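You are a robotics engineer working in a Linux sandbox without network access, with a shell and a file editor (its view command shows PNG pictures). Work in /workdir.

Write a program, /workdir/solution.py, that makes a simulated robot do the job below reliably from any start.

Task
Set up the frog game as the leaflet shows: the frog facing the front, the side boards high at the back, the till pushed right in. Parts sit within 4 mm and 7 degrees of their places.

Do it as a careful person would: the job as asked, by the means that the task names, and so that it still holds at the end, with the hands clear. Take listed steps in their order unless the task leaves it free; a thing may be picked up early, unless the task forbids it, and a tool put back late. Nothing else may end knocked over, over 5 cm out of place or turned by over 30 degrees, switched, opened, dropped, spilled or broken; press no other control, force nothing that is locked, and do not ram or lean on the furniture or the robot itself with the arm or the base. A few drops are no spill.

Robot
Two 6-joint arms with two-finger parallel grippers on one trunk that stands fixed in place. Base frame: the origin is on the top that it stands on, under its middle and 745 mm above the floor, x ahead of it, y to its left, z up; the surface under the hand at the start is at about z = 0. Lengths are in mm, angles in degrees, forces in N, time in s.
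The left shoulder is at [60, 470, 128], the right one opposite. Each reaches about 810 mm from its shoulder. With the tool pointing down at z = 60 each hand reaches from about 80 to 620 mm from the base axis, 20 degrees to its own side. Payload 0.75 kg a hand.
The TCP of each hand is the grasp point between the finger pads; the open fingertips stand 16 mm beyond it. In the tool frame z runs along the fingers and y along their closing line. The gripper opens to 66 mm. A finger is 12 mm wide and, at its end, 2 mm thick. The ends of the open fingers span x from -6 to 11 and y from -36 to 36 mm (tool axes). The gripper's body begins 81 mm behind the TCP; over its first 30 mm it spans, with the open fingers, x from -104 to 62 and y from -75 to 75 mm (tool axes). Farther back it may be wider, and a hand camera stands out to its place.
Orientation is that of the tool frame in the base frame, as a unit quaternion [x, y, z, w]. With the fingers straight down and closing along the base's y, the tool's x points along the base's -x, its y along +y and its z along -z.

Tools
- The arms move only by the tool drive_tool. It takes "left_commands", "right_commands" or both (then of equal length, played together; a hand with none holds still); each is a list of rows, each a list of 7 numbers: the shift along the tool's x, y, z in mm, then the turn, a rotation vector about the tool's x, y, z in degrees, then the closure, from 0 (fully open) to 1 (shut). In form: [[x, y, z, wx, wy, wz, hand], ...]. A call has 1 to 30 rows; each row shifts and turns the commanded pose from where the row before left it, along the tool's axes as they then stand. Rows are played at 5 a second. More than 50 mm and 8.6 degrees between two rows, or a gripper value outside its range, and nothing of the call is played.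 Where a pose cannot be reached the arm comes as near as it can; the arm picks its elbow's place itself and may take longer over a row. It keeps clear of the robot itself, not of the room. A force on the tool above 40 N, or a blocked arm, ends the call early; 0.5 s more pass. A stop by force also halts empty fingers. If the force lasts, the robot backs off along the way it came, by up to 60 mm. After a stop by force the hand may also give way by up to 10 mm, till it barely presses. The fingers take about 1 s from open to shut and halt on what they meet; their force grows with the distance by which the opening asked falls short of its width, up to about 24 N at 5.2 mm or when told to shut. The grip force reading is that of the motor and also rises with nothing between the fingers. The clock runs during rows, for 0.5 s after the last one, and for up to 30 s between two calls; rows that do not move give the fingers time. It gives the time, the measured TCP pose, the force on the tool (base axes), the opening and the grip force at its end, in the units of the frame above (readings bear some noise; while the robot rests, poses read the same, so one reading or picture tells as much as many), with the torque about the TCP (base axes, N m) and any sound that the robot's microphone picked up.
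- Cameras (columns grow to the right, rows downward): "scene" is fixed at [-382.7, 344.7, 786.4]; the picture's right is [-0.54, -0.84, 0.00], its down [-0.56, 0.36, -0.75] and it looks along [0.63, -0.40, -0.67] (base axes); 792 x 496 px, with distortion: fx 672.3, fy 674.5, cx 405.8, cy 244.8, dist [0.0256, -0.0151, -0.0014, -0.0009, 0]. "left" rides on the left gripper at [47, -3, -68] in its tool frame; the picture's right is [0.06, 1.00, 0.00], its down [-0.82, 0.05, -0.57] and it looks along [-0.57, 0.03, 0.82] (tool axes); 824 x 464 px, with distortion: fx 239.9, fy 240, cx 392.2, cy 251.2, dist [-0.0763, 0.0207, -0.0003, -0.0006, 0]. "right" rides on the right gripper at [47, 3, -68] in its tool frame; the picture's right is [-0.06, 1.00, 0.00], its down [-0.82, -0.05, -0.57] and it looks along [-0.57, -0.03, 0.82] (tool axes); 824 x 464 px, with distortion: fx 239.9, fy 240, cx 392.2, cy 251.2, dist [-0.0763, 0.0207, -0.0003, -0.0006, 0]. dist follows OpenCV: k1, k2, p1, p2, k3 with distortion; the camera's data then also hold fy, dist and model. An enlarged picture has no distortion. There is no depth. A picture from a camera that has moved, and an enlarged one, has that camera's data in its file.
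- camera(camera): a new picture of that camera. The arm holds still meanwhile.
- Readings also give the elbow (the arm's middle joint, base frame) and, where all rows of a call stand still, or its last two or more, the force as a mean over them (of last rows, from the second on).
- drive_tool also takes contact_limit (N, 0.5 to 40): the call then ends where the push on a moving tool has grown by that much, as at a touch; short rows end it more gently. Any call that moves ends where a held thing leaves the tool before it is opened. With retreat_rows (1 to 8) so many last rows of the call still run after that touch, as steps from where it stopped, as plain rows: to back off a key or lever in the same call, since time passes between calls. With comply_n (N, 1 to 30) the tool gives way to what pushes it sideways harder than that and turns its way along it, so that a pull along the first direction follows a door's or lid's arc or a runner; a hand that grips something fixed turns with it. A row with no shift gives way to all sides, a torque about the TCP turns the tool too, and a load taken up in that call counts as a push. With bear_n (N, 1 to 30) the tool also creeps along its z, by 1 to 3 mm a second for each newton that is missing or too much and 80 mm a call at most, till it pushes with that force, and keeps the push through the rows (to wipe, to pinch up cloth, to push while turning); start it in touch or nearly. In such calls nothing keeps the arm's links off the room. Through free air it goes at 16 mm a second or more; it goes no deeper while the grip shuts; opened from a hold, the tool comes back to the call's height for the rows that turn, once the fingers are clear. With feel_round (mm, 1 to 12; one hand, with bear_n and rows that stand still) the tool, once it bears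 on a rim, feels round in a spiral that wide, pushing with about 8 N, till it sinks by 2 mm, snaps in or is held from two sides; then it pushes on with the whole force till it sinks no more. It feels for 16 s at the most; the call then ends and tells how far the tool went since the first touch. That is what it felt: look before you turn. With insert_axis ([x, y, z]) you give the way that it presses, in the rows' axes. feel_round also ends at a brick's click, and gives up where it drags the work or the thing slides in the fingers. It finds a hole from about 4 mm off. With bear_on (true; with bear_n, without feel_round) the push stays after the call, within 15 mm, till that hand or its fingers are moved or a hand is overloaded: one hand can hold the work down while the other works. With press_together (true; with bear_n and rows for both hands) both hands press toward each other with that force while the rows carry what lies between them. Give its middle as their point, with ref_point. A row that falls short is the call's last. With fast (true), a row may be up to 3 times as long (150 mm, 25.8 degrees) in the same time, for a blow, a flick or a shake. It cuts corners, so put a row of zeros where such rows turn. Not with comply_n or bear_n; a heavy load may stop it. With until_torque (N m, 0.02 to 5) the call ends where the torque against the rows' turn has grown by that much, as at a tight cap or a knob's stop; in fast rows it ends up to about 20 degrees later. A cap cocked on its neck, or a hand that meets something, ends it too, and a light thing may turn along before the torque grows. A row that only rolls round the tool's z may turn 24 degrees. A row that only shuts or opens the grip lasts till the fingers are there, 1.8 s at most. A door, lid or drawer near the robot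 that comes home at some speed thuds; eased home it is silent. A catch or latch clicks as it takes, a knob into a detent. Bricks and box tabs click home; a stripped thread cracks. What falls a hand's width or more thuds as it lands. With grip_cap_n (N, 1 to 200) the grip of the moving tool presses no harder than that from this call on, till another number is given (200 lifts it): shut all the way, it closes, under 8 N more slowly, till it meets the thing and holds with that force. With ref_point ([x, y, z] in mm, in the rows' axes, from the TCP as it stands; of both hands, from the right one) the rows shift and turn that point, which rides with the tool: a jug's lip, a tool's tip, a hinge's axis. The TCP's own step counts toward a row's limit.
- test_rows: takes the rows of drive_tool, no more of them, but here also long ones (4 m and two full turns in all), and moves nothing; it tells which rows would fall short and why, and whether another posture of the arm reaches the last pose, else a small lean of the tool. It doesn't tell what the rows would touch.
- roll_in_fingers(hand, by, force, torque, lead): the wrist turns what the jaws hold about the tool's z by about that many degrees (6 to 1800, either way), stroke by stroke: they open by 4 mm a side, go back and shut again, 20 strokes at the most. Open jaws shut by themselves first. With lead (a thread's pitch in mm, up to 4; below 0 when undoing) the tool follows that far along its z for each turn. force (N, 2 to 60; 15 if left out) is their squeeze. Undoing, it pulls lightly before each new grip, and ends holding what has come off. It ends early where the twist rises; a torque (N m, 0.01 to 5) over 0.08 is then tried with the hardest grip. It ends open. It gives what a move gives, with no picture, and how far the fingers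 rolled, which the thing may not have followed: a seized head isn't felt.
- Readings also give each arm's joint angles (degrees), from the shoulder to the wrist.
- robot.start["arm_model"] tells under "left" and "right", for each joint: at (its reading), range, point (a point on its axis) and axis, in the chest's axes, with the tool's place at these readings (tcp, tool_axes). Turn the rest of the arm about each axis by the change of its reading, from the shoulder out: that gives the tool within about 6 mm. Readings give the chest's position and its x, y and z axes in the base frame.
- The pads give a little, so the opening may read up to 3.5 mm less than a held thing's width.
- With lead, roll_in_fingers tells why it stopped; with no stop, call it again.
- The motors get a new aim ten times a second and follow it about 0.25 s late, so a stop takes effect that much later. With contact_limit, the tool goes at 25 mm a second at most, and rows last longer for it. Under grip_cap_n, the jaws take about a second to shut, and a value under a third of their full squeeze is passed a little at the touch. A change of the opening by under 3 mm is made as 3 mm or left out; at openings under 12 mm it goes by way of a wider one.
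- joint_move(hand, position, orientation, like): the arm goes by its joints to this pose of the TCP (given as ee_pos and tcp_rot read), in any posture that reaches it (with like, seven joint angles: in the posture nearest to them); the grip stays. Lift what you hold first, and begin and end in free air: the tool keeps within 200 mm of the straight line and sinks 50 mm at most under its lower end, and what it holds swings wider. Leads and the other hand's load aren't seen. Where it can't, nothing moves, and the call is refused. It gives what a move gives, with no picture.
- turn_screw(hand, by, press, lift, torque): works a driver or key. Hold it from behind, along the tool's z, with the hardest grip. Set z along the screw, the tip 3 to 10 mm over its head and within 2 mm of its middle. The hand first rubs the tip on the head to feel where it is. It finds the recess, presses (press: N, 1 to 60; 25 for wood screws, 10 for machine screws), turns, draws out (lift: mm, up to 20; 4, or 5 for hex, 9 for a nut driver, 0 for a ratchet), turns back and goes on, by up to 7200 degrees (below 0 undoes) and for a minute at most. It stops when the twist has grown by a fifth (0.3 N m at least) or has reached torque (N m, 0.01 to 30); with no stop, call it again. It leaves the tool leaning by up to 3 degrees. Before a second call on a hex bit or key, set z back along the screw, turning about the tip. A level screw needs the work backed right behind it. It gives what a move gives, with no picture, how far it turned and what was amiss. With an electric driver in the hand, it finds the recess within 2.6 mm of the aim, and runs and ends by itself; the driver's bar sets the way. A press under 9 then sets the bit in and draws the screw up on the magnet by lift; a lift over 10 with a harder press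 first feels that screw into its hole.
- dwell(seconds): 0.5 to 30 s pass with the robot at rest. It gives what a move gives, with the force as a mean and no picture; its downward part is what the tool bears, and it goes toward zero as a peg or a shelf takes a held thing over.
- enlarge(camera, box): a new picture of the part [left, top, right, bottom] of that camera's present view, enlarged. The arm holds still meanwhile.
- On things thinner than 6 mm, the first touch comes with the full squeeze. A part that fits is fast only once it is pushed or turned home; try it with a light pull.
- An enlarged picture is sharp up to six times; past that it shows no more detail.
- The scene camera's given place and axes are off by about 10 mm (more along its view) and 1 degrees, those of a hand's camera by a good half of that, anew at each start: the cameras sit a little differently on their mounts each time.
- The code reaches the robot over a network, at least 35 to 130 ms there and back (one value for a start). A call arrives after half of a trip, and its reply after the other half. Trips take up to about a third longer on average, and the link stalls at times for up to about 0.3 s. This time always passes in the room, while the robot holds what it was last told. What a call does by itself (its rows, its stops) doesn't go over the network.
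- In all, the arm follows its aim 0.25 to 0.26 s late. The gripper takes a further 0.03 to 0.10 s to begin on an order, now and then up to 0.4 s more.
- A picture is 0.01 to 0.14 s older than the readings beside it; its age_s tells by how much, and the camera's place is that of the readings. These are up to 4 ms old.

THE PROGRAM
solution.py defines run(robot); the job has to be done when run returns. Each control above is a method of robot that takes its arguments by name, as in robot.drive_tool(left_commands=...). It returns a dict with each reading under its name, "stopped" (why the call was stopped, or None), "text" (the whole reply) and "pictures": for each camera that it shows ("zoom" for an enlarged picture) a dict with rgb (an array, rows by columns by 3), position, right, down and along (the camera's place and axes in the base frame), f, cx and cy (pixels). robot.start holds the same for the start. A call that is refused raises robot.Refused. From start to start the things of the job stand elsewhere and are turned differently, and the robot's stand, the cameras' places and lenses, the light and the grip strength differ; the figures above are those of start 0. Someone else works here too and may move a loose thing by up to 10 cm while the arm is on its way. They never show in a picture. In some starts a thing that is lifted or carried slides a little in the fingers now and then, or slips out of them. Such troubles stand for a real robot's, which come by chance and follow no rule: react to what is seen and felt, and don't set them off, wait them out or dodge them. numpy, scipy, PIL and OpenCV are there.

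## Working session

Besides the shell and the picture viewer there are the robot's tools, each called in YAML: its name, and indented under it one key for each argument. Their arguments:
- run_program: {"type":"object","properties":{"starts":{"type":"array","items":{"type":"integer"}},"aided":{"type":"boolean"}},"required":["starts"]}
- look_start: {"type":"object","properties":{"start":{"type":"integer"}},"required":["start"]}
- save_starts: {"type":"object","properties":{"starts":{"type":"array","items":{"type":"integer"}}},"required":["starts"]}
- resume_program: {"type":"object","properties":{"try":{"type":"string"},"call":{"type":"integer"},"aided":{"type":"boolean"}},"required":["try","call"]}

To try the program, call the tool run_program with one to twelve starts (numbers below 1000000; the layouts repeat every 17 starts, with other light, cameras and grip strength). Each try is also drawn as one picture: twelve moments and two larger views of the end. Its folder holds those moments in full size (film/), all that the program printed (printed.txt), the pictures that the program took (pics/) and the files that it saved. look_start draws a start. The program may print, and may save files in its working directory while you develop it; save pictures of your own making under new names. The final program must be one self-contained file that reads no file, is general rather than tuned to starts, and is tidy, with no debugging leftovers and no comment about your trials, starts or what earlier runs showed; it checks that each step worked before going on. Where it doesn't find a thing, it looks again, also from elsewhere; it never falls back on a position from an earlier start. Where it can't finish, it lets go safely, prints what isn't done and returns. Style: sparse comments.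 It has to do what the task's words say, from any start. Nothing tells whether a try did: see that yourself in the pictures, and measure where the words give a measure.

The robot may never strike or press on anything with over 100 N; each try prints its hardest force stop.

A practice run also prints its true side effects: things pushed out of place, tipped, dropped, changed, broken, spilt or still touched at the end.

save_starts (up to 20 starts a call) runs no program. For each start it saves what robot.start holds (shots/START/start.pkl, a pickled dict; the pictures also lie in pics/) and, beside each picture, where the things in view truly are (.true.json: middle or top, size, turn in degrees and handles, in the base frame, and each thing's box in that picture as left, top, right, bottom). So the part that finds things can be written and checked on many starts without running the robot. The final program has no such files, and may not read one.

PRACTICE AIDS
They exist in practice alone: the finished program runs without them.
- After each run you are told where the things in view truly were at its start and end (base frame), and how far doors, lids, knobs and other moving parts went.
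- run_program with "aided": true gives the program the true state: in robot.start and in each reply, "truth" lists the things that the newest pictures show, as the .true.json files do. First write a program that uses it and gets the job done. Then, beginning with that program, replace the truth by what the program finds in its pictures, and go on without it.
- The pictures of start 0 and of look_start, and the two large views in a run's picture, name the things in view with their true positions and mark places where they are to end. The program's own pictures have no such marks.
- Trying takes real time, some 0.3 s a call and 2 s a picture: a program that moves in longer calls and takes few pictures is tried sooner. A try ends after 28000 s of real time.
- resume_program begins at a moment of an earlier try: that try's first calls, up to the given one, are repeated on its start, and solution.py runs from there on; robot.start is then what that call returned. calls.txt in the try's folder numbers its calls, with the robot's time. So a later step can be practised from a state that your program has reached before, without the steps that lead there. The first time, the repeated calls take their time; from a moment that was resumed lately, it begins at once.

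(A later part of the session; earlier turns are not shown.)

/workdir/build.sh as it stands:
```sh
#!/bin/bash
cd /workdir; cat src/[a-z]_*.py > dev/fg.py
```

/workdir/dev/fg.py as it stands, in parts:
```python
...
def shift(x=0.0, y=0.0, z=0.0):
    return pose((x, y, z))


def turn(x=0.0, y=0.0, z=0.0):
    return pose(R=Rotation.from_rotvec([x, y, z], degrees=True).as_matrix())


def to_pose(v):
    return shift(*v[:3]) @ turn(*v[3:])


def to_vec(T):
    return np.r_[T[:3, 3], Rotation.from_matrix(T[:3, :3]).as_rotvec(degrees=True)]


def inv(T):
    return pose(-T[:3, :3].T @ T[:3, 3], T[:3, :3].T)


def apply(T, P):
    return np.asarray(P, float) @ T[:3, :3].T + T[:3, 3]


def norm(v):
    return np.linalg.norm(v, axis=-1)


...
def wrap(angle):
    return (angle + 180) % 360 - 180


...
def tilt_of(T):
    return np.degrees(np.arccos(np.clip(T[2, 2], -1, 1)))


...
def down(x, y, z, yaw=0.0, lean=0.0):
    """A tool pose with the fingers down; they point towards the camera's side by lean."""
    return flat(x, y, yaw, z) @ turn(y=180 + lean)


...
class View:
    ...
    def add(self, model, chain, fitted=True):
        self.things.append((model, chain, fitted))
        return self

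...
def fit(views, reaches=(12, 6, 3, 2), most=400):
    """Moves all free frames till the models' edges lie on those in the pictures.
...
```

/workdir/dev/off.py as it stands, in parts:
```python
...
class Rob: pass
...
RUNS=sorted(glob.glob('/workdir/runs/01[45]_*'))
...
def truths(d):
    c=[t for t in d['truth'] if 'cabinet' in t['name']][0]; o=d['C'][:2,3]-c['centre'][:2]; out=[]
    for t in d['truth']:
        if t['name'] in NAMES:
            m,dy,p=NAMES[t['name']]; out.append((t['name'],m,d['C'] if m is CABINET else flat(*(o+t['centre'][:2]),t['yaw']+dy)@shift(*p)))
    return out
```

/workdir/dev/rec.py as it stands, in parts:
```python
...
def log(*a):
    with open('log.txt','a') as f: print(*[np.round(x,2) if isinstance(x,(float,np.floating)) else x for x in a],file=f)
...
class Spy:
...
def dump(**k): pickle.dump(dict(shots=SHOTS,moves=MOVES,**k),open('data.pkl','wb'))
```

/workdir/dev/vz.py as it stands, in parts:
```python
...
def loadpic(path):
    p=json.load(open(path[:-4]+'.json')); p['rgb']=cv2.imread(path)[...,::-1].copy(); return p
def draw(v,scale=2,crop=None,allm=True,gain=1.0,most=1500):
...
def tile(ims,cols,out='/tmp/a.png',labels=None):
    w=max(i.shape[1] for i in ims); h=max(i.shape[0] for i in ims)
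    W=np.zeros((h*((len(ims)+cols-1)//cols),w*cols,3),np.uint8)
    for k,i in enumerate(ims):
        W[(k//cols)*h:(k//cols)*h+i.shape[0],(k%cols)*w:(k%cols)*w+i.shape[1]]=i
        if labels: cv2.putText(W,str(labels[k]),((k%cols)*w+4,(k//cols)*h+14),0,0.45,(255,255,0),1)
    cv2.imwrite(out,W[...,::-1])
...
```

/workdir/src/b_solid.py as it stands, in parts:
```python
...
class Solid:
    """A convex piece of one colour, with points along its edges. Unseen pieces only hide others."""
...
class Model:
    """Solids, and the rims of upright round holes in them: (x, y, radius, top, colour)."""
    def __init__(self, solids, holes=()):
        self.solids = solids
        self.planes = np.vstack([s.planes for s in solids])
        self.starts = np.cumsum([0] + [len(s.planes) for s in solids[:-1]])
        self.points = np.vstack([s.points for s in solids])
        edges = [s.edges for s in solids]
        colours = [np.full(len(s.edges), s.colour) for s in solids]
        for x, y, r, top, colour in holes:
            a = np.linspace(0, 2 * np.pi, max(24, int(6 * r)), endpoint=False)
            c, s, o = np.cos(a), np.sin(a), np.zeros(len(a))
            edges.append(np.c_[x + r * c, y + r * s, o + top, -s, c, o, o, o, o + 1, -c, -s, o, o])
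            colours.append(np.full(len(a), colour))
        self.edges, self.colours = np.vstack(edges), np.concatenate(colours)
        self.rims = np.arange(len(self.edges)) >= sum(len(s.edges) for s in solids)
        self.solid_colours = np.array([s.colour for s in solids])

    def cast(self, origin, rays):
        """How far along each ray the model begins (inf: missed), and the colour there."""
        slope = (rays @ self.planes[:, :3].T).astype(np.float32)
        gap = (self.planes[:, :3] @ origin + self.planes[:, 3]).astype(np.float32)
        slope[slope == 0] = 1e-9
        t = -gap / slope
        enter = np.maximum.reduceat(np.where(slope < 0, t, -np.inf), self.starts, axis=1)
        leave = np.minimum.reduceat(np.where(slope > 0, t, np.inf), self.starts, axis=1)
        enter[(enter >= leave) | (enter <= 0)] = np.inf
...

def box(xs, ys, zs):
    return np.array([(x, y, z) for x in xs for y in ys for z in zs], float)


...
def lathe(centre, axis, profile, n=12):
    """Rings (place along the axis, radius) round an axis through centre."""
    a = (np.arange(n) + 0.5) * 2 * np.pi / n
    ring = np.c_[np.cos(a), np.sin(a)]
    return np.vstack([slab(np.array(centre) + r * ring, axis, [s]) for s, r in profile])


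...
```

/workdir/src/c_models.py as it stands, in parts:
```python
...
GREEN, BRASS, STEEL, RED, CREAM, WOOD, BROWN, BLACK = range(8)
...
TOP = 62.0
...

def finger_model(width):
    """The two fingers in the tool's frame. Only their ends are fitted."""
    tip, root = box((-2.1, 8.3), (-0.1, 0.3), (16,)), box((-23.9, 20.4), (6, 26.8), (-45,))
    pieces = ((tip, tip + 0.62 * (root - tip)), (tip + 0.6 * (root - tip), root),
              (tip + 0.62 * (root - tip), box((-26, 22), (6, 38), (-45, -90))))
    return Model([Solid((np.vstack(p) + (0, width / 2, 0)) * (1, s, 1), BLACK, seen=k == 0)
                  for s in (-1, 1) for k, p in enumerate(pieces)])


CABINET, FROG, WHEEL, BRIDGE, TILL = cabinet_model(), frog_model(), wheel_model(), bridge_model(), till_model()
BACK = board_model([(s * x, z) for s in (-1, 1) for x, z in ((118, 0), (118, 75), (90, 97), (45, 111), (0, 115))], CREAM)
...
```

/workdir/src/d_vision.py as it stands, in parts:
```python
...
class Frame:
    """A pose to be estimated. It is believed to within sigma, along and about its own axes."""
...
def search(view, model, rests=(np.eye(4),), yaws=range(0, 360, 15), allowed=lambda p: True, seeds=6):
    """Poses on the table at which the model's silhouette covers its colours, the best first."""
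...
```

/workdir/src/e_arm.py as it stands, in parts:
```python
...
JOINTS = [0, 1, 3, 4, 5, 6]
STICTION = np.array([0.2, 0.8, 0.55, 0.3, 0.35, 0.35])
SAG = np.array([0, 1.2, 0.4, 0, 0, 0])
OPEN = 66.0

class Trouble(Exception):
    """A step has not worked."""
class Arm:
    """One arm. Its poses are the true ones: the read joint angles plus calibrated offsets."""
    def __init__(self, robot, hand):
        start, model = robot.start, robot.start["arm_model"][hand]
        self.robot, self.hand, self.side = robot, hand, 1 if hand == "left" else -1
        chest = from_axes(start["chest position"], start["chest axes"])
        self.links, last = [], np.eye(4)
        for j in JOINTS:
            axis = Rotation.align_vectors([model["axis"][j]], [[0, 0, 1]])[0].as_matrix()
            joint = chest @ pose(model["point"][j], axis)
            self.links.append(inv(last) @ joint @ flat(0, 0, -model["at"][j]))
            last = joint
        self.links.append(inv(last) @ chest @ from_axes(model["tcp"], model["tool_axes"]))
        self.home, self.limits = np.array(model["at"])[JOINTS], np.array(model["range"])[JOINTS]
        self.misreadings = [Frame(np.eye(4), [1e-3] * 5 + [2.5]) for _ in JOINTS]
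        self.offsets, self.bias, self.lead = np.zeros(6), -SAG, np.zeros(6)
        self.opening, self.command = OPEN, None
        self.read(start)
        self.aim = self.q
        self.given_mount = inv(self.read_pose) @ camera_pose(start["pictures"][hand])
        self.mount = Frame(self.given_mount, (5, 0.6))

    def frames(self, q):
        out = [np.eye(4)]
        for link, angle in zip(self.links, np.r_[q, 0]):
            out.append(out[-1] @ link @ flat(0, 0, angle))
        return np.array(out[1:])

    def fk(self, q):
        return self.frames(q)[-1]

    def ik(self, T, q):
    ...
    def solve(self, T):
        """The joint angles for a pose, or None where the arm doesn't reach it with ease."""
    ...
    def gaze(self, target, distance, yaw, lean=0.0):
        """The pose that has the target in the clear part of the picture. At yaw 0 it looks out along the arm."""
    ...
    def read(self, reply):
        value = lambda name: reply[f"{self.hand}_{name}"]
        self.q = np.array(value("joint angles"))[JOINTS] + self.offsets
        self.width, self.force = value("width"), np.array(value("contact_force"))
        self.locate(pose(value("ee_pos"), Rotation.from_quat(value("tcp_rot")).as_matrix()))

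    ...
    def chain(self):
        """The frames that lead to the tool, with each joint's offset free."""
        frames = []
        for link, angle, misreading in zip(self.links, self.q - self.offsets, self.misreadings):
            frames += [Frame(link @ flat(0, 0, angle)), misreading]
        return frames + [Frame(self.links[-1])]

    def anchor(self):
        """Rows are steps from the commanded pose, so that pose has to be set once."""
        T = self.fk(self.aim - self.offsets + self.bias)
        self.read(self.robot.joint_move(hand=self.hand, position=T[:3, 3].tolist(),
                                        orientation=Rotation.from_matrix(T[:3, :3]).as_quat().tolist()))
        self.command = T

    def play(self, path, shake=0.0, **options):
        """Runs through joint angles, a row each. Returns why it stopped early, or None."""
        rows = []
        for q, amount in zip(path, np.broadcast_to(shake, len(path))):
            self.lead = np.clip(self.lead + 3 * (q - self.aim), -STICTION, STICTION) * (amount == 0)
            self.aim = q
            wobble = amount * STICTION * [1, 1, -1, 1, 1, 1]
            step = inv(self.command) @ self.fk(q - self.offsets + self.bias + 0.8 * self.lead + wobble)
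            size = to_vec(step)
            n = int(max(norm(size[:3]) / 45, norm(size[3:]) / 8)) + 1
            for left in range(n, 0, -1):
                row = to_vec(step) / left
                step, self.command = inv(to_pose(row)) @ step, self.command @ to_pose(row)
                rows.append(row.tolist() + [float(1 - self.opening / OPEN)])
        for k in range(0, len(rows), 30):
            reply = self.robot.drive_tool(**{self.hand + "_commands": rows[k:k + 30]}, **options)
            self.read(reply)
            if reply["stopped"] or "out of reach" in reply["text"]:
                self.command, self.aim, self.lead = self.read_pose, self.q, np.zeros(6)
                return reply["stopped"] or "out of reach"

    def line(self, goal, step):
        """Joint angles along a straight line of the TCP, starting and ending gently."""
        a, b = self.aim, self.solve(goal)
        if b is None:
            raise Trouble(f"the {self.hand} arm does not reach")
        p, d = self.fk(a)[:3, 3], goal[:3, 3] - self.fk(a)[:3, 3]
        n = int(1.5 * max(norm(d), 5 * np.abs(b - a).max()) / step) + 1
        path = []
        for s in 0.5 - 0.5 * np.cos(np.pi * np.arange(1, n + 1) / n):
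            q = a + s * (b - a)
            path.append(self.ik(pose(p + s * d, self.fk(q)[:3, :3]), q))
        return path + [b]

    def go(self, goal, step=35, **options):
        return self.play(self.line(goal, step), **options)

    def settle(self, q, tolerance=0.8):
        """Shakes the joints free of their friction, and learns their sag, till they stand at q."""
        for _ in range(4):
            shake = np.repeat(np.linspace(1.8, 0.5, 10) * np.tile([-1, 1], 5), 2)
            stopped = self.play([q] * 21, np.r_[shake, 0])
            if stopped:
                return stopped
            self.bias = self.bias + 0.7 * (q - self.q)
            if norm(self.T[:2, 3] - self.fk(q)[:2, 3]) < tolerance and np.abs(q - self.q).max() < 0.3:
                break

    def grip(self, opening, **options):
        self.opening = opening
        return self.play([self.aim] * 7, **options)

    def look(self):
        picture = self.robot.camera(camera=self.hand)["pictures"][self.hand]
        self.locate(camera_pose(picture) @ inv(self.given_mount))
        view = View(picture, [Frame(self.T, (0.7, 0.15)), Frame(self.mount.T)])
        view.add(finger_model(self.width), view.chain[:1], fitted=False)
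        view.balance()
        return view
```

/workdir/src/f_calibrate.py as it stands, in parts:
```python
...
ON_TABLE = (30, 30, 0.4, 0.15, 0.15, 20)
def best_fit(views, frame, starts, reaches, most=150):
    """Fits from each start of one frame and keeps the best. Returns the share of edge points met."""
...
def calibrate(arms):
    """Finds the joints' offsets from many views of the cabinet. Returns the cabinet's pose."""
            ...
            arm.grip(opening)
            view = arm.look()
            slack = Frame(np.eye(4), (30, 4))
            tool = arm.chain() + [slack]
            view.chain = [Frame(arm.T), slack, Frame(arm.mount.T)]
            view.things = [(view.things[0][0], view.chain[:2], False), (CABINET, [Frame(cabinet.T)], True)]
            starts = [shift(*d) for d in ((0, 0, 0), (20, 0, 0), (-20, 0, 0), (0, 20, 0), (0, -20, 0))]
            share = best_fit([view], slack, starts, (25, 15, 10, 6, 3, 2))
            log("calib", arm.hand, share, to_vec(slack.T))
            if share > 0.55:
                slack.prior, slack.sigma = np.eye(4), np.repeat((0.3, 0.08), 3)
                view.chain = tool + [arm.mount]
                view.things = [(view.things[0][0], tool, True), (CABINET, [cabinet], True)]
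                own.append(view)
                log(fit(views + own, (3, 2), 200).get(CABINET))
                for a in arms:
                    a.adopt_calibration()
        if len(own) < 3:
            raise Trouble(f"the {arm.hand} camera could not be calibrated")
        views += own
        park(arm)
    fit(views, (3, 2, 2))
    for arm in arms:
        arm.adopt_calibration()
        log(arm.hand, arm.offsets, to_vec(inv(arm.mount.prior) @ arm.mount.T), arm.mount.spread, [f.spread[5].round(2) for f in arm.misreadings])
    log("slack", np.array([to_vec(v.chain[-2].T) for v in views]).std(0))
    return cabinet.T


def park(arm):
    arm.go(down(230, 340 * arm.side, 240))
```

```bash
cd /workdir; python - <<'E'
s=open('/workdir/src/e_arm.py').read()
s=s.replace('''STICTION = np.array([0.2, 0.8, 0.55, 0.3, 0.35, 0.35])
SAG = np.array([0, 1.2, 0.4, 0, 0, 0])
''','')
s=s.replace("np.zeros(6), -SAG, np.zeros(6)","np.zeros(6), np.zeros(6), np.zeros(6)")
a=s.index("    def anchor"); b=s.index("            size = to_vec(step)")
s=s[:a]+'''    def order(self, q, shake=0.0):
        """The pose to command for these joint angles, allowing for the joints' sag and friction."""
        F = self.frames(q)
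        load = np.array([0.7, 0.95, 0.45]) @ np.cross(F[1, :3, 2], F[[2, 4, 6], :3, 3] - F[1, :3, 3])[:, 2]
        sag = np.array([0, -0.00142 * load, 0.4, 0, 0, 0])
        friction = np.array([0.13, 0.2 + 0.0007 * abs(load), 0.38, 0.11, 0.16, 0.19])
        wobble = shake * (friction + 0.12) * [1, 1, -1, 1, 1, 1]
        return self.fk(q - self.offsets - sag + self.bias + self.lead * friction + wobble)

    def anchor(self):
        """Rows are steps from the commanded pose, so that pose has to be set outright first."""
        T = self.order(self.aim)
        self.read(self.robot.joint_move(hand=self.hand, position=T[:3, 3].tolist(),
                                        orientation=Rotation.from_matrix(T[:3, :3]).as_quat().tolist()))
        self.command, self.anchored = T, True

    def play(self, path, shake=0.0, **options):
        """Runs through joint angles, a row each. Returns why it stopped early, or None."""
        rows = []
        for q, amount in zip(path, np.broadcast_to(shake, len(path))):
            self.lead = np.clip(self.lead + 10 * (q - self.aim), -1, 1) * (amount == 0)
            self.aim = q
            step = inv(self.command) @ self.order(q, amount)
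'''+s[b:]
s=s.replace('''                self.command, self.aim, self.lead = self.read_pose, self.q, np.zeros(6)
''','''                self.command, self.aim, self.lead, self.anchored = self.read_pose, self.q, np.zeros(6), False
''')
s=s.replace("self.opening, self.command = OPEN, None","self.opening, self.command, self.anchored = OPEN, None, False\n        self.held, self.hold = None, None")
a=s.index("    def settle"); b=s.index("    def grip")
s=s[:a]+'''    def settle(self, q, miss=None, tolerance=1.0, rounds=3):
        """Shakes the joints free of their friction, and learns their sag, till they stand at q."""
        miss = miss or (lambda: norm(self.T[:3, 3] - self.fk(q)[:3, 3]) / 2)
        for _ in range(rounds):
            shake = np.repeat(np.linspace(1.7, 0.5, 10) * np.tile([-1, 1], 5), 2)
            stopped = self.play([q] * 21, np.r_[shake, 0])
            if stopped:
                return stopped
            self.bias = self.bias + 0.7 * (q - self.q)
            if miss() < tolerance:
                break

'''+s[b:]
s=s.replace('''    def look(self):''','''    def body(self, opening=None):
        """Points on the hand, and on what it holds, in the tool's frame."""
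        half = (self.width if opening is None else opening) / 2
        points = [HAND] + [(FINGER + (0, half, 0)) * (1, s, 1) for s in (-1, 1)]
        return np.vstack(points + ([apply(self.hold, self.held.model.skin)] if self.held else []))

    def look(self):''')
open('/workdir/src/e_arm.py','w').write(s)

s=open('/workdir/src/b_solid.py').read()
s=s.replace('''        self.solid_colours = np.array([s.colour for s in solids])
''','''        self.solid_colours = np.array([s.colour for s in solids])
        self.skin = thinned(np.vstack([self.points, self.edges[:, :3]]), 10)
        self.bounds = np.array([self.points.min(0), self.points.max(0)])

    def distance(self, P, most=30.0):
        """About how far the nearest of the points lies outside the model."""
        P = P[((P > self.bounds[0] - most) & (P < self.bounds[1] + most)).all(1)]
        gaps = (P @ self.planes[:, :3].T + self.planes[:, 3]).astype(np.float32)
        return np.maximum.reduceat(gaps, self.starts, axis=1).min(initial=most)
''')
s=s.replace('''def box(xs''','''def thinned(P, cell):
    return P[np.unique(np.round(P / cell), axis=0, return_index=True)[1]]


def filled(corners, step=15):
    """A grid of points between the eight corners of a box or wedge."""
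    c = corners.reshape(2, 2, 2, 3)
    for axis in range(3):
        a, b = c.take(0, axis), c.take(1, axis)
        c = np.linspace(a, b, int(norm(b - a).max() / step) + 2, axis=axis)
    return c.reshape(-1, 3)


def box(xs''')
open('/workdir/src/b_solid.py','w').write(s)

s=open('/workdir/src/c_models.py').read()
a=s.index("def finger_model"); b=s.index("CABINET, FROG")
s=s[:a]+'''TIP, ROOT = box((-2.1, 8.3), (-0.1, 0.3), (16,)), box((-23.9, 20.4), (6, 26.8), (-45,))
KNUCKLE = box((-26, 22), (6, 38), (-45, -90))
FINGER = np.vstack([filled(np.stack([TIP, ROOT], 1), 8), filled(KNUCKLE)])
HAND = np.vstack([filled(b, 20) for b in (box((-22, 22), (-75, 75), (-81, -105)), box((34, 64), (-20, 20), (-58, -100)),
                                          box((-104, 35), (-25, 25), (-98, -145)), box((-35, 35), (-35, 35), (-145, -220)))])


def finger_model(width):
    """The two fingers in the tool's frame. Only their ends are fitted."""
    between = lambda s: TIP + s * (ROOT - TIP)
    pieces = ((TIP, between(0.62)), (between(0.6), ROOT), (between(0.62), KNUCKLE))
    return Model([Solid((np.vstack(p) + (0, width / 2, 0)) * (1, s, 1), BLACK, seen=k == 0)
                  for s in (-1, 1) for k, p in enumerate(pieces)])


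'''+s[b:]
s=s.rstrip()+'''
MAST = Model([Solid(lathe((0, 0), 2, profile), BLACK, seen=False) for profile in ([(0, 48), (46, 48)], [(46, 32), (300, 32)])])


'''
open('/workdir/src/c_models.py','w').write(s)
E
cat > src/g_game.py <<'E'
# ---------------------------------------------------------------- the job

LEANS = (0, 10, -10, 20, -20, 30, -30)


class Part:
    """seat: its place on the cabinet. entry: how far above that it meets its pins, forks or slots.

    grasps: tool poses in the part's frame. keys: the points that have to meet the cabinet.
    """

    def __init__(self, name, model, seat, entry, keys, grasps, width, opening, rest=0.0, twofold=True):
        self.name, self.model, self.entry, self.keys = name, model, entry, np.array(keys, float)
        self.seats = [seat, seat @ turn(z=180)][:1 + twofold]
        self.grasps, self.width, self.opening = grasps, width, opening
        self.rest, self.yaws = shift(z=rest), range(0, 180 if twofold else 360, 15)
        self.T, self.seated = None, False


def small_parts():
    frog = [down(0, 0, 3 + 0.09 * abs(lean), yaw, lean) @ shift(-3, 0, -16) for yaw in (90, -90) for lean in LEANS]
    wheel = [down(0, 0, 0, yaw, lean) @ shift(-2, 0, -7) for yaw in (90, -90) for lean in LEANS]
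    bridge = [down(0, 0, 37, yaw, lean) @ shift(-1, 0, 3) for yaw in (0, 180) for lean in LEANS]
    ends = lambda x: [(-x, 0, 0), (x, 0, 0)]
    return [Part("frog", FROG, shift(0, 35, TOP), 11.2, ends(20), frog, 54, 66, twofold=False),
            Part("paddle wheel", WHEEL, shift(0, -60, TOP + 24), 12, ends(21), wheel, 58, 66, rest=14.5),
            Part("left bridge", BRIDGE, shift(-85, -60, TOP), 11.2, ends(29), bridge, 18, 40),
            Part("right bridge", BRIDGE, shift(85, -60, TOP), 11.2, ends(29), bridge, 18, 40)]


class Game:
    def __init__(self, robot):
        self.right, self.left = Arm(robot, "right"), Arm(robot, "left")
        self.cabinet = None
        self.parts = small_parts()

    # ------------------------------------------------------------ what is where

    def lying(self, but=()):
        held = (self.left.held, self.right.held)
        return [p for p in self.parts if p.T is not None and p not in held and p not in but]

    def clearance(self, P, but=()):
        things = [(CABINET, self.cabinet), (MAST, np.eye(4))] + [(p.model, p.T) for p in self.lying(but)]
        return min(model.distance(apply(inv(T), P)) for model, T in things)

    def move_cabinet(self, T):
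        for part in self.parts:
            if part.seated:
                part.T = T @ inv(self.cabinet) @ part.T
        self.cabinet = T

    def look(self, arm, but=()):
        """A picture in which the cabinet and the known parts hide what lies behind them."""
        view = arm.look()
        for model, T in [(CABINET, self.cabinet)] + [(p.model, p.T) for p in self.lying(but)]:
            view.add(model, [Frame(T)], fitted=False)
        return view

    def spot(self, view, part, near=None):
        """Poses at which the picture shows this part on the table, the surest first."""
        def allowed(p):
            return -50 < p[0] < 560 and abs(p[1]) < 600 and (near is None or norm(p[:2] - near[:2]) < 160)

        found = []
        for cover, T in search(view, part.model, [part.rest], part.yaws, allowed):
            if cover > 0.25 and sum(norm(T[:2, 3] - other[:2, 3]) < 25 for _, other in found) < 3:
                frame = Frame(T, ON_TABLE)
                view.add(part.model, [frame])
                met = best_fit([view], frame, [T], (8, 4, 3, 2))
                view.things.pop()
                found.append((cover + 2 * met, frame.T))
        log("spot", part.name, [(round(s, 2), T[:2, 3].round()) for s, T in sorted(found, key=lambda f: -f[0])[:4]])
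        return [f for f in sorted(found, key=lambda f: -f[0]) if f[0] > 1.55]

    def survey(self, wanted):
        """Looks over the table on the right till the wanted parts are found."""
        arm = self.right
        arm.opening = 0
        for target, yaw in (((310, -340), 30), ((170, -290), 40), ((390, -240), 60), ((260, -440), -80), ((330, -280), 140)):
            missing = [p for p in wanted if p.T is None]
            if not missing:
                return
            self.travel(arm, arm.gaze(np.r_[target, 0], 300, yaw, 10))
            view = self.look(arm)
            for part in missing:
                for _, T in self.spot(view, part)[:1]:
                    part.T = T
                    view.add(part.model, [Frame(T)], fitted=False)

    def refit(self, arm, part):
        """Measures a lying part anew from where the arm stands. False if it isn't there."""
        view = self.look(arm, but=[part])
        frame = Frame(part.T, ON_TABLE)
        view.add(part.model, [frame])
        met = best_fit([view], frame, [part.T], (14, 8, 4, 3, 2), 300)
        log("refit", part.name, met, to_vec(inv(part.T) @ frame.T))
        show(view, "refit")
        if met < 0.5:
            view.things.pop()
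            found = self.spot(view, part, near=part.T[:3, 3])
            part.T = found[0][1] if found else None
            return bool(found)
        part.T = arm.T @ inv(view.chain[0].T) @ frame.T
        return True

    def sight_cabinet(self, arm):
        """Measures the cabinet, and what the hand holds, from where the arm stands."""
        view = arm.look()
        tool, cabinet = view.chain[0], Frame(self.cabinet, (2, 2, 0.3, 0.05, 0.05, 0.7))
        for part in self.lying():
            view.add(part.model, [cabinet, Frame(inv(self.cabinet) @ part.T)] if part.seated else [Frame(part.T)], False)
        if arm.held:
            slip = Frame(np.eye(4), (4, 0.3, 4, 0.7, 6, 0.7))
            view.add(arm.held.model, [tool, slip, Frame(arm.hold)])
            met = best_fit([view], slip, [np.eye(4)], (20, 12, 6, 3, 2), 300)
            log("in hand", met, to_vec(slip.T))
            arm.hold = slip.T @ arm.hold
            view.things.pop()
            view.add(arm.held.model, [tool, Frame(arm.hold)], fitted=False)
        view.add(CABINET, [cabinet])
        met = best_fit([view], cabinet, [self.cabinet], (8, 4, 3, 2), 400)
        local = arm.T @ inv(tool.T) @ cabinet.T
        log("cabinet", met, to_vec(inv(self.cabinet) @ local))
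        show(view, "cabinet")
        self.move_cabinet(cabinet.T)
        return local

    # ------------------------------------------------------------ moving

    def move(self, arm, goal, step=35, **options):
        stopped = arm.go(goal, step, **options)
        if stopped:
            raise Trouble(f"the {arm.hand} arm was stopped: {stopped}")

    def travel(self, arm, goal):
        """Goes to the goal over whatever is in the way."""
        start, body = arm.fk(arm.aim), arm.body(max(arm.opening, arm.width))
        ends = min(self.clearance(apply(T, body)) for T in (start, goal))
        lifted = lambda T, z: shift(z=max(0, z - T[2, 3])) @ T
        best = None
        for z in np.arange(min(start[2, 3], goal[2, 3]), 300, 20):
            a, b = lifted(start, z), lifted(goal, z)
            if arm.solve(b) is None or (z > start[2, 3] and arm.solve(a) is None):
                continue
            across = np.vstack([apply(arm.fk(q), body) for q in arm.line(b, 30, arm.ik(a, arm.aim))])
            room = self.clearance(across)
            if best is None or room > best[0]:
                best = room, a, b
            if room >= 25 or (room >= ends and norm(a[:2, 3] - b[:2, 3]) < 30):
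                break
        if best is None:
            raise Trouble(f"the {arm.hand} arm does not reach")
        for T in (*best[1:], goal):
            if norm(to_vec(inv(arm.fk(arm.aim)) @ T)) > 0.05:
                self.move(arm, T)

    def plan(self, arm, part):
        """The grasp that leaves most room, both where the part lies and at its seat."""
        hand, options = arm.body(part.opening), []
        for grasp in part.grasps:
            take = part.T @ grasp
            if any(arm.solve(shift(z=z) @ take) is None for z in (0, 70)):
                continue
            P = apply(take, hand)
            outreach = (P[:, 0] - 0.4 * P[:, 2]).max() - max(part.T[0, 3] + 15, 350)
            cost = 2 * max(outreach, 0) + 3 * max(12 - self.clearance(P, [part]), 0) + 0.3 * (180 - tilt_of(grasp))
            for seat in part.seats:
                put = self.cabinet @ seat @ grasp
                if all(arm.solve(shift(z=z) @ put) is not None for z in (0, part.entry + 40)):
                    room = self.clearance(apply(put, hand[hand[:, 2] < 0]), [part])
                    options.append((cost + 3 * max(10 - room, 0), grasp, seat))
        if not options:
            raise Trouble(f"no grasp for the {part.name}")
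        return min(options, key=lambda o: o[0])[1:]

    def pick(self, arm, part):
        arm.opening = part.opening
        for _ in range(4):
            grasp, part.seat = self.plan(arm, part)
            before = part.T
            self.travel(arm, shift(z=60) @ part.T @ grasp)
            arm.settle(arm.aim, rounds=1)
            if not self.refit(arm, part):
                raise Trouble(f"the {part.name} is not where it was")
            if norm(to_vec(inv(before) @ part.T)) < 8:
                break
        self.move(arm, shift(z=45) @ part.T @ grasp)
        self.move(arm, part.T @ grasp, 10)
        if not self.refit(arm, part):
            raise Trouble(f"the {part.name} is not where it was")
        off = to_vec(inv(arm.T) @ part.T @ grasp)
        log("grasp off", off)
        arm.grip(0)
        log("width", arm.width)
        if not part.width - 4.5 < arm.width < part.width + 2:
            raise Trouble(f"the {part.name} was not gripped")
        arm.held, arm.hold = part, to_pose(off * [1, 0, 1, 0, 1, 0]) @ inv(grasp)
        self.move(arm, shift(z=50) @ arm.fk(arm.aim), 15)

    def line_up(self, arm, target, keys):
        """Holds the part over the target pose so that the shoulder alone lowers it there."""
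        q = arm.solve(target @ inv(arm.hold))
        if q is None:
            raise Trouble(f"the {arm.hand} arm does not reach")
        shoulder = np.eye(6)[1]
        points = lambda q: apply(arm.fk(q) @ arm.hold, keys)
        rate = (points(q + shoulder) - points(q))[:, 2]
        above = q + shoulder * 12 / rate.max()

        def miss():
            there = arm.q - shoulder * (points(arm.q) - points(q))[:, 2].mean() / rate.mean()
            return norm((points(there) - points(q))[:, :2]).max()

        self.move(arm, arm.fk(above), 10)
        stopped = arm.settle(above, miss, 0.5, 5)
        log("lined up", miss(), arm.bias)
        if stopped:
            raise Trouble(f"the {arm.hand} arm was stopped: {stopped}")
        return q

    def place(self, arm, part):
        over = lambda cabinet, z: shift(z=z) @ cabinet @ part.seat
        self.travel(arm, over(self.cabinet, part.entry + 40) @ inv(arm.hold))
        arm.settle(arm.aim, rounds=1)
        cabinet = self.sight_cabinet(arm)
        for _ in range(3):
            before = over(cabinet, part.entry - 2) @ inv(arm.hold)
            q = self.line_up(arm, over(cabinet, part.entry - 2), part.keys)
            cabinet = self.sight_cabinet(arm)
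            change = apply(before @ arm.hold, part.keys) - apply(over(cabinet, part.entry - 2), part.keys)
            log("change", change.ravel())
            if norm(change[:, :2]).max() < 0.6:
                break
        arm.play(np.linspace(arm.aim, q + 0.3 * (q - arm.aim), 8)[1:])
        log("entered", to_vec(inv(over(cabinet, 0)) @ arm.T @ arm.hold), arm.force)
        arm.go(over(cabinet, -1) @ inv(arm.hold), 4)
        log("down", to_vec(inv(over(cabinet, 0)) @ arm.T @ arm.hold), arm.force)
        self.sight_cabinet(arm)
        arm.grip(min(part.opening, part.width + 14))
        arm.held, part.T, part.seated, arm.bias = None, over(self.cabinet, 0), True, np.zeros(6)
        self.move(arm, shift(z=part.entry + 40) @ arm.fk(arm.aim), 15)

    def run(self):
        self.cabinet = calibrate([self.right, self.left])
        self.survey(self.parts)
        for part in self.parts:
            log("=====", part.name)
            try:
                if part.T is None:
                    self.survey([part])
                self.pick(self.right, part)
                self.place(self.right, part)
            except Trouble as trouble:
                print(part.name, trouble)
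                self.right.grip(66)
                self.right.held = None
                self.right.go(shift(z=60) @ self.right.T)
                self.right.anchor()
        park(self.right)
E
python - <<'E'
s=open('/workdir/src/e_arm.py').read()
s=s.replace('''    def line(self, goal, step):
        """Joint angles along a straight line of the TCP, starting and ending gently."""
        a, b = self.aim, self.solve(goal)''','''    def line(self, goal, step, start=None):
        """Joint angles along a straight line of the TCP, starting and ending gently."""
        a, b = self.aim if start is None else start, self.solve(goal)''')
open('/workdir/src/e_arm.py','w').write(s)
s=open('/workdir/src/f_calibrate.py').read()
s=s.replace("                log(fit(views + own, (3, 2), 200).get(CABINET))","                fit(views + own, (3, 2), 200)")
s=s.replace('''            log("calib", arm.hand, share, to_vec(slack.T))\n''','')
s=s.replace(''', to_vec(inv(arm.mount.prior) @ arm.mount.T), arm.mount.spread, [f.spread[5].round(2) for f in arm.misreadings])''',')')
open('/workdir/src/f_calibrate.py','w').write(s)
s=open('/workdir/dev/rec.py').read()
s+='''
def show(v,tag):
    os.makedirs('v',exist_ok=True); im=draw(v,1,most=500); cv2.imwrite(f'v/{v.n:03d}_{tag}.jpg',im[...,::-1],[1,88])
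    log('   [',v.n,tag,']')
import os
fg.show=show
def main(robot):
    t0=time.time(); robot=Spy(robot); g=Game(robot)
    try: g.run()
    finally:
        dump(C=g.cabinet,start={k:v for k,v in robot.start.items() if k!='pictures'},offsets={a.hand:a.offsets for a in (g.left,g.right)},mounts={a.hand:a.mount.T for a in (g.left,g.right)})
        print(round(time.time()-t0),'s real')
'''
open('/workdir/dev/rec.py','w').write(s)
E
./build.sh; printf "import sys; sys.path.insert(0,'/workdir/dev')\nfrom rec import main as run\n" > solution.py
cat > /tmp/u10.py <<'E'
import sys,time; sys.path.insert(0,'/workdir/dev')
from off import *
for run in RUNS:
    d=load(run); r=Rob(); r.start=dict(d['start'],pictures={h:loadpic(f"{d['run']}/pics/000_{h}.png") for h in ('left','right')})
    g=Game(r); g.cabinet=d['C']; TT=truths(d); o=[]
    for p in g.parts:
        k=[i for i,t in enumerate(TT) if t[1] is p.model][0]; p.T=TT.pop(k)[2]
    t=time.time()
    for p in g.parts:
        G,S=g.plan(g.right,p); i=[k for k,x in enumerate(p.grasps) if x is G][0]; take=p.T@G; put=g.cabinet@S@G
        o.append(f"{p.name[:5]} x{p.T[0,3]:.0f} lean{LEANS[i%7]} yaw{wrap(np.degrees(np.arctan2(take[1,1],take[0,1]))-90):.0f}>{wrap(np.degrees(np.arctan2(put[1,1],put[0,1]))-90):.0f}")
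    print(run[-8:],' | '.join(o),round(time.time()-t,1))
a=g.right; print(a.ik(a.order(a.q),a.q)-a.q, g.left.ik(g.left.order(g.left.q),g.left.q)-g.left.q,len(HAND),len(FINGER))
E
python /tmp/u10.py
```

```text
4_start1 frog x340 lean10 yaw-163>-166 | paddl x333 lean10 yaw158>14 | left  x274 lean0 yaw-75>-76 | right x397 lean30 yaw-111>-76 1.1
start108 frog x329 lean10 yaw171>-172 | paddl x165 lean0 yaw165>8 | left  x242 lean-10 yaw-90>98 | right x308 lean0 yaw-63>-82 1.0
start126 frog x389 lean20 yaw-167>-173 | paddl x242 lean0 yaw142>7 | left  x331 lean20 yaw-102>-83 | right x317 lean0 yaw-77>-83 1.0
start144 frog x426 lean10 yaw-173>177 | paddl x269 lean0 yaw-175>-3 | left  x117 lean0 yaw-73>87 | right x328 lean0 yaw-90>87 0.8
start162 frog x370 lean10 yaw-167>-180 | paddl x221 lean0 yaw0>0 | left  x302 lean0 yaw-86>90 | right x321 lean0 yaw91>90 0.8
_start17 frog x352 lean10 yaw-150>-173 | paddl x280 lean0 yaw-2>7 | left  x315 lean0 yaw-124>-83 | right x335 lean30 yaw116>97 0.9
start180 frog x375 lean10 yaw-169>-174 | paddl x215 lean0 yaw-155>6 | left  x293 lean0 yaw-77>-84 | right x329 lean20 yaw-123>-84 0.9
start198 frog x424 lean10 yaw-164>-163 | paddl x290 lean0 yaw-157>17 | left  x351 lean10 yaw96>107 | right x412 lean30 yaw117>107 0.9
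start216 frog x344 lean10 yaw-153>-167 | paddl x238 lean0 yaw-3>13 | left  x290 lean0 yaw-77>-77 | right x385 lean30 yaw111>103 0.9
_start36 frog x367 lean-20 yaw35>19 | paddl x210 lean0 yaw166>19 | left  x292 lean0 yaw-82>-71 | right x330 lean0 yaw93>109 0.8
_start54 frog x321 lean10 yaw-169>169 | paddl x173 lean0 yaw168>-11 | left  x237 lean-10 yaw-74>79 | right x303 lean0 yaw-118>79 0.9
_start72 frog x376 lean-20 yaw29>-1 | paddl x252 lean0 yaw166>-1 | left  x269 lean0 yaw-68>89 | right x343 lean30 yaw-110>-91 0.9
_start90 frog x367 lean10 yaw158>-169 | paddl x245 lean0 yaw23>-169 | left  x299 lean0 yaw-97>-79 | right x388 lean30 yaw116>101 0.9
[-0.   -0.71 -0.4   0.   -0.   -0.  ] [ 0.   -0.96 -0.4  -0.   -0.    0.  ] 409 380
```

```bash
cd /workdir; python - <<'E'
s=open('/workdir/src/g_game.py').read()
s=s.replace("max(part.T[0, 3] + 15, 350)","max(part.T[0, 3] + 28, 350)")
s=s.replace('''            cost = 2 * max(outreach, 0) + 3 * max(12 - self.clearance(P, [part]), 0) + 0.3 * (180 - tilt_of(grasp))
''','''            cost = 2 * max(outreach, 0) + 3 * max(12 - self.clearance(P, [part]), 0) + 0.3 * (180 - tilt_of(grasp))
            cost += 0.01 * abs(arm.solve(take)[5])
''')
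s=s.replace("options.append((cost + 3 * max(10 - room, 0), grasp, seat))","options.append((cost + 3 * max(10 - room, 0) + 0.01 * abs(arm.solve(put)[5]), grasp, seat))")
open('/workdir/src/g_game.py','w').write(s)
E
./build.sh; python /tmp/u10.py | head -5
```

```text
4_start1 frog x340 lean10 yaw-163>-166 | paddl x333 lean10 yaw158>14 | left  x274 lean0 yaw-75>104 | right x397 lean-10 yaw69>104 1.4
start108 frog x329 lean10 yaw171>-172 | paddl x165 lean0 yaw-15>8 | left  x242 lean-10 yaw90>98 | right x308 lean0 yaw-63>98 1.4
start126 frog x389 lean20 yaw-167>-173 | paddl x242 lean0 yaw-38>7 | left  x331 lean-10 yaw78>97 | right x317 lean0 yaw-77>97 1.3
start144 frog x426 lean10 yaw-173>177 | paddl x269 lean0 yaw5>-3 | left  x117 lean0 yaw107>87 | right x328 lean0 yaw90>87 1.1
start162 frog x370 lean0 yaw-167>-180 | paddl x221 lean0 yaw0>0 | left  x302 lean0 yaw94>90 | right x321 lean0 yaw91>90 1.1
```

run_program:
  starts: [1,21,40,59]
  aided: true

```text
start 1: the program ran to its end; ended at 396 s after 161 calls; force stops 0; side effects: none; picture: runs/016_start1/film.png
truly, at the start (base frame, mm): frog game cabinet middle [233.0, 6.0, 48.0], turned -76.0 degrees; arched back board middle [345.0, 224.0, 66.0], turned -14.0 degrees; sloping side board middle [365.0, 306.0, 46.0], turned -14.0 degrees; little bridge middle [271.0, -423.0, 19.0], turned -75.0 degrees; sloping side board middle [355.0, 265.0, 46.0], turned -14.0 degrees; little bridge middle [394.0, -361.0, 19.0], turned -111.0 degrees; brass frog middle [334.0, -228.0, 29.0], turned -73.0 degrees; paddle wheel middle [330.0, -331.0, 15.0], turned -22.0 degrees; token till middle [192.0, -299.0, 21.0], turned -82.0 degrees; board rest middle [355.0, 265.0, 12.0], turned -104.0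 degrees; game leaflet middle [547.0, -436.0, 133.0], turned -89.0 degrees; brass polish tin middle [565.0, 470.0, 55.0], turned -80.0 degrees
truly, at the end (base frame, mm): frog game cabinet middle [233.0, 6.0, 48.0], turned -76.0 degrees; arched back board middle [345.0, 224.0, 66.0], turned -14.0 degrees; sloping side board middle [365.0, 306.0, 46.0], turned -14.0 degrees; little bridge middle [154.0, 75.0, 81.0], turned 104.0 degrees; sloping side board middle [355.0, 265.0, 46.0], turned -14.0 degrees; little bridge middle [194.0, -91.0, 81.0], turned -77.0 degrees; brass frog middle [277.0, 19.0, 99.0], turned -74.0 degrees; paddle wheel middle [196.0, -6.0, 77.0], turned 171.0 degrees; token till middle [192.0, -299.0, 21.0], turned -82.0 degrees; board rest middle [355.0, 265.0, 12.0], turned -104.0 degrees; game leaflet middle [547.0, -436.0, 133.0], turned -89.0 degrees; brass polish tin middle [565.0, 470.0, 55.0], turned -80.0 degrees
357 s real

start 21: the program ran to its end; ended at 398 s after 161 calls; force stops 0; side effects: none; picture: runs/016_start21/film.png
truly, at the start (base frame, mm): frog game cabinet middle [199.0, -40.0, 48.0], turned -91.0 degrees; arched back board middle [400.0, 191.0, 66.0], turned 27.0 degrees; sloping side board middle [362.0, 266.0, 46.0], turned 27.0 degrees; little bridge middle [270.0, -295.0, 19.0], turned -68.0 degrees; sloping side board middle [381.0, 228.0, 46.0], turned 27.0 degrees; little bridge middle [344.0, -381.0, 19.0], turned -110.0 degrees; brass frog middle [375.0, -282.0, 29.0], turned -61.0 degrees; paddle wheel middle [253.0, -446.0, 15.0], turned -14.0 degrees; token till middle [157.0, -308.0, 21.0], turned -106.0 degrees; board rest middle [381.0, 228.0, 12.0], turned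 -63.0 degrees; game leaflet middle [537.0, -457.0, 133.0], turned -91.0 degrees; brass polish tin middle [565.0, 470.0, 55.0], turned -80.0 degrees
truly, at the end (base frame, mm): frog game cabinet middle [199.0, -40.0, 48.0], turned -91.0 degrees; arched back board middle [400.0, 191.0, 66.0], turned 27.0 degrees; sloping side board middle [362.0, 266.0, 46.0], turned 27.0 degrees; little bridge middle [141.0, 47.0, 81.0], turned -92.0 degrees; sloping side board middle [381.0, 228.0, 46.0], turned 27.0 degrees; little bridge middle [137.0, -123.0, 81.0], turned -92.0 degrees; brass frog middle [231.0, -42.0, 91.0], turned -91.0 degrees; paddle wheel middle [138.0, -38.0, 86.0], turned -1.0 degrees; token till middle [157.0, -308.0, 21.0], turned -106.0 degrees; board rest middle [381.0, 228.0, 12.0], turned -63.0 degrees; game leaflet middle [537.0, -457.0, 133.0], turned -91.0 degrees; brass polish tin middle [565.0, 470.0, 55.0], turned -80.0 degrees
346 s real

start 40: the program ran to its end; ended at 421 s after 162 calls; force stops 0; side effects: none; picture: runs/016_start40/film.png
truly, at the start (base frame, mm): frog game cabinet middle [225.0, 16.0, 48.0], turned -82.0 degrees; arched back board middle [306.0, 236.0, 66.0], turned -10.0 degrees; sloping side board middle [320.0, 319.0, 46.0], turned -10.0 degrees; little bridge middle [235.0, -341.0, 19.0], turned -90.0 degrees; sloping side board middle [313.0, 277.0, 46.0], turned -10.0 degrees; little bridge middle [301.0, -348.0, 19.0], turned -63.0 degrees; brass frog middle [319.0, -244.0, 29.0], turned -99.0 degrees; paddle wheel middle [158.0, -340.0, 15.0], turned -15.0 degrees; token till middle [103.0, -226.0, 21.0], turned -83.0 degrees; board rest middle [313.0, 277.0, 12.0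], turned -100.0 degrees; game leaflet middle [475.0, -392.0, 133.0], turned -90.0 degrees
truly, at the end (base frame, mm): frog game cabinet middle [225.0, 16.0, 48.0], turned -82.0 degrees; arched back board middle [306.0, 236.0, 66.0], turned -10.0 degrees; sloping side board middle [320.0, 319.0, 46.0], turned -10.0 degrees; little bridge middle [153.0, 92.0, 81.0], turned -82.0 degrees; sloping side board middle [313.0, 277.0, 46.0], turned -10.0 degrees; little bridge middle [178.0, -76.0, 81.0], turned -82.0 degrees; brass frog middle [273.0, 24.0, 99.0], turned -81.0 degrees; paddle wheel middle [158.0, -340.0, 15.0], turned -15.0 degrees; token till middle [103.0, -226.0, 21.0], turned -83.0 degrees; board rest middle [313.0, 277.0, 12.0], turned -100.0 degrees; game leaflet middle [475.0, -392.0, 133.0], turned -90.0 degrees; brass polish tin middle [515.0, 520.0, 55.0], turned -80.0 degrees
paddle wheel the right arm was stopped: out of reach
378 s real

start 59: the program ran to its end; ended at 373 s after 144 calls; force stops 1, the hardest at 47 N; side effects: none; picture: runs/016_start59/film.png
truly, at the start (base frame, mm): frog game cabinet middle [186.0, -78.0, 48.0], turned -92.0 degrees; arched back board middle [229.0, 171.0, 66.0], turned -14.0 degrees; sloping side board middle [248.0, 252.0, 46.0], turned -14.0 degrees; little bridge middle [115.0, -328.0, 19.0], turned -73.0 degrees; sloping side board middle [239.0, 212.0, 46.0], turned -14.0 degrees; little bridge middle [326.0, -455.0, 19.0], turned -90.0 degrees; brass frog middle [421.0, -231.0, 29.0], turned -83.0 degrees; paddle wheel middle [267.0, -502.0, 15.0], turned 5.0 degrees; token till middle [262.0, -310.0, 21.0], turned -80.0 degrees; board rest middle [239.0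, 212.0, 12.0], turned -104.0 degrees; game leaflet middle [495.0, -502.0, 133.0], turned -90.0 degrees; brass polish tin middle [515.0, 420.0, 55.0], turned -80.0 degrees
truly, at the end (base frame, mm): frog game cabinet middle [186.0, -78.0, 48.0], turned -92.0 degrees; arched back board middle [229.0, 171.0, 66.0], turned -14.0 degrees; sloping side board middle [248.0, 252.0, 46.0], turned -14.0 degrees; little bridge middle [115.0, -328.0, 19.0], turned -73.0 degrees; sloping side board middle [239.0, 212.0, 46.0], turned -14.0 degrees; little bridge middle [130.0, 9.0, 81.0], turned -92.0 degrees; brass frog middle [234.0, -79.0, 99.0], turned -92.0 degrees; paddle wheel middle [128.0, -77.0, 67.0], turned -2.0 degrees; token till middle [262.0, -310.0, 21.0], turned -80.0 degrees; board rest middle [239.0, 212.0, 12.0], turned -104.0 degrees; brass polish tin middle [515.0, 420.0, 55.0], turned -80.0 degrees; game leaflet middle [494.0, -535.0, 133.0], turned -93.0 degrees
right bridge the right arm was stopped: stopped in row 7 (right hand): the force on the tool passed its limit at 47 N (the readings are from after the stop); the commanded pose is now the measured one
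308 s real
```

```bash
cd /workdir; cat runs/016_start1/log.txt | cut -c1-190 | sed 's/array//g; s/np.float64//g' | grep -v "^   \[" | head -90
```

```text
right [ 1.15 -0.26  0.46 -2.78 -2.29 -1.85]
left [-1.17 -0.46  0.13  2.74 -0.25 -2.51]
slack [0.13 0.08 0.12 0.02 0.02 0.01]
spot frog [((1.88), ([ 341., -228.])), ((1.76), ([ 341., -228.])), ((1.44), ([ 342., -227.]))]
spot paddle wheel [((2.04), ([ 335., -332.])), ((2.0), ([ 335., -332.])), ((1.03), ([ 332., -334.]))]
spot left bridge [((2.18), ([ 276., -424.])), ((1.86), ([ 276., -423.])), ((1.13), ([ 281., -436.])), ((0.92), ([ 132., -523.]))]
spot right bridge [((0.95), ([ 148., -512.])), ((0.88), ([ 155., -488.])), ((0.87), ([ 155., -501.])), ((0.85), ([ 137., -526.]))]
spot right bridge [((1.29), ([ 110., -538.])), ((1.24), ([ 113., -532.])), ((1.16), ([ 157., -463.])), ((1.07), ([ 157., -463.]))]
spot right bridge [((2.06), ([ 399., -361.])), ((1.98), ([ 399., -361.])), ((1.35), ([ 490., -237.])), ((1.18), ([ 490., -237.]))]
===== frog
refit frog 0.89 [-0.07 -1.1  -0.   -0.01 -0.01 -0.31]
refit frog 0.82 [ 0.05 -0.68  0.16  0.02 -0.04  0.14]
grasp off [-0.81  0.85 -0.96  0.1  -0.24 -0.12]
width 53.5
in hand 0.59 [ 0.49  0.03 -0.94 -0.02 -0.46  0.02]
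cabinet 0.82 [ 0.06 -1.17  0.12  0.11 -0.02  0.08]
lined up 0.53 [ 0.12 -0.24 -0.48 -0.18 -0.    0.1 ]
in hand 0.62 [-0.16 -0.05  0.11 -0.17  0.16  0.17]
cabinet 0.85 [ 0.12  0.07 -0.11  0.19 -0.04 -0.01]
change [ 0.05  0.07 -0.01 -0.07  0.04  0.08]
entered [-1.28  1.32 11.71  0.34  0.37  0.04] [-3.  -8.1  0.4]
down [-1.96  1.84 11.81  0.69  0.48 -0.17] [-0.8 -0.2 13.1]
in hand 0.62 [-0.03  0.01  0.1  -0.04 -0.2   0.14]
cabinet 0.82 [ 0.08  0.21  0.09  0.13 -0.07  0.03]
===== paddle wheel
refit paddle wheel 0.82 [ 0.38  0.87 -0.26  0.03  0.    1.17]
refit paddle wheel 0.89 [-0.24  0.9   0.01 -0.01 -0.   -0.44]
grasp off [-0.61  1.42 -0.22  0.13 -0.08  0.73]
width 56.8
in hand 0.85 [ 0.08  0.   -0.31  0.23  0.49  0.37]
cabinet 0.88 [ 0.82  1.38 -0.31 -0.07  0.03 -0.14]
lined up 0.49 [ 0.02  0.19 -0.44  0.3   0.05  0.13]
in hand 0.84 [-0.05 -0.   -0.02  0.13 -0.01  0.1 ]
cabinet 0.8 [-0.24  0.19 -0.   -0.06  0.06 -0.01]
change [-0.04 -0.26 -0.32 -0.09 -0.27 -0.2 ]
entered [-1.18  0.44 10.7  -0.02  0.54  0.12] [-2.5 -7.4  3.1]
down [ 0.28  1.52  4.69 -0.16  0.39 -0.51] [ 1.7  2.2 14.3]
in hand 0.06 [ 3.79 -0.02 -2.2  -0.02  7.77 -0.06]
cabinet 0.8 [ 0.18  0.   -0.15 -0.09  0.04 -0.02]
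===== left bridge
refit left bridge 0.77 [-0.23  0.45 -0.06 -0.01  0.   -0.06]
refit left bridge 0.77 [-1.92  0.5  -0.08  0.   -0.01  0.07]
grasp off [-0.8  -1.33 -0.25  0.07 -0.12  0.19]
width 14.2
in hand 0.71 [ 0.37  0.02 -0.52  0.07 -0.06 -0.04]
cabinet 0.78 [-1.48 -0.28  0.07 -0.   -0.05  0.06]
lined up 0.32 [ 0.13  0.66 -0.92  0.03  0.42  0.09]
in hand 0.7 [-0.02  0.05 -0.19  0.06  0.26  0.08]
cabinet 0.84 [-0.2  -0.26  0.14  0.02 -0.03 -0.06]
change [ 0.21 -0.27 -0.02  0.2  -0.27  0.26]
entered [-0.1   0.05  5.36 -0.04 -0.36 -0.12] [-0.2 -0.9  1.9]
down [ 0.03 -0.37  0.3   0.12  0.18  0.05] [ 4.  18.   3.2]
in hand 0.7 [-0.09 -0.01 -0.03  0.05  0.14  0.05]
cabinet 0.86 [-0.08  0.01  0.3   0.04 -0.04 -0.03]
===== right bridge
refit right bridge 0.72 [ 0.57 -0.35 -0.11 -0.    0.   -0.09]
refit right bridge 0.73 [ 0.34  0.38  0.03 -0.   -0.    0.14]
grasp off [ 0.38  1.75 -0.76  0.03 -0.19  0.33]
width 14.2
in hand 0.73 [-0.12  0.   -1.46 -0.93  2.75  0.54]
cabinet 0.85 [ 0.71  0.29 -0.43 -0.03 -0.16  0.05]
lined up 0.2 [ 0.34  0.22 -0.53 -0.16  0.07  0.47]
in hand 0.62 [-0.95 -0.09 -1.38  0.08 -3.54 -0.11]
cabinet 0.8 [ 0.66 -0.19 -0.35 -0.02 -0.13 -0.  ]
change [-0.35  2.94 -0.33 -0.48  2.8   3.23]
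lined up 0.81 [ 0.17  0.29 -0.54 -0.    0.23  0.36]
in hand 0.6 [ 1.92  0.06  0.82  0.04 -4.86  0.14]
cabinet 0.84 [ 0.02  0.   -0.34  0.01 -0.19 -0.01]
change [-0.21  0.54 -3.68 -0.11  0.36  1.31]
entered [ 1.19 -0.33  6.35  0.01 -4.85 -0.24] [-1.2 -1.   1.8]
down [ 0.8  -1.08  3.2  -0.27 -0.51 -0.1 ] [-3.3 -8.9  4.1]
in hand 0.7 [-0.45  0.07  0.02 -0.37 -1.95  0.43]
cabinet 0.88 [ 0.62 -0.11 -0.18  0.02 -0.08  0.04]
```

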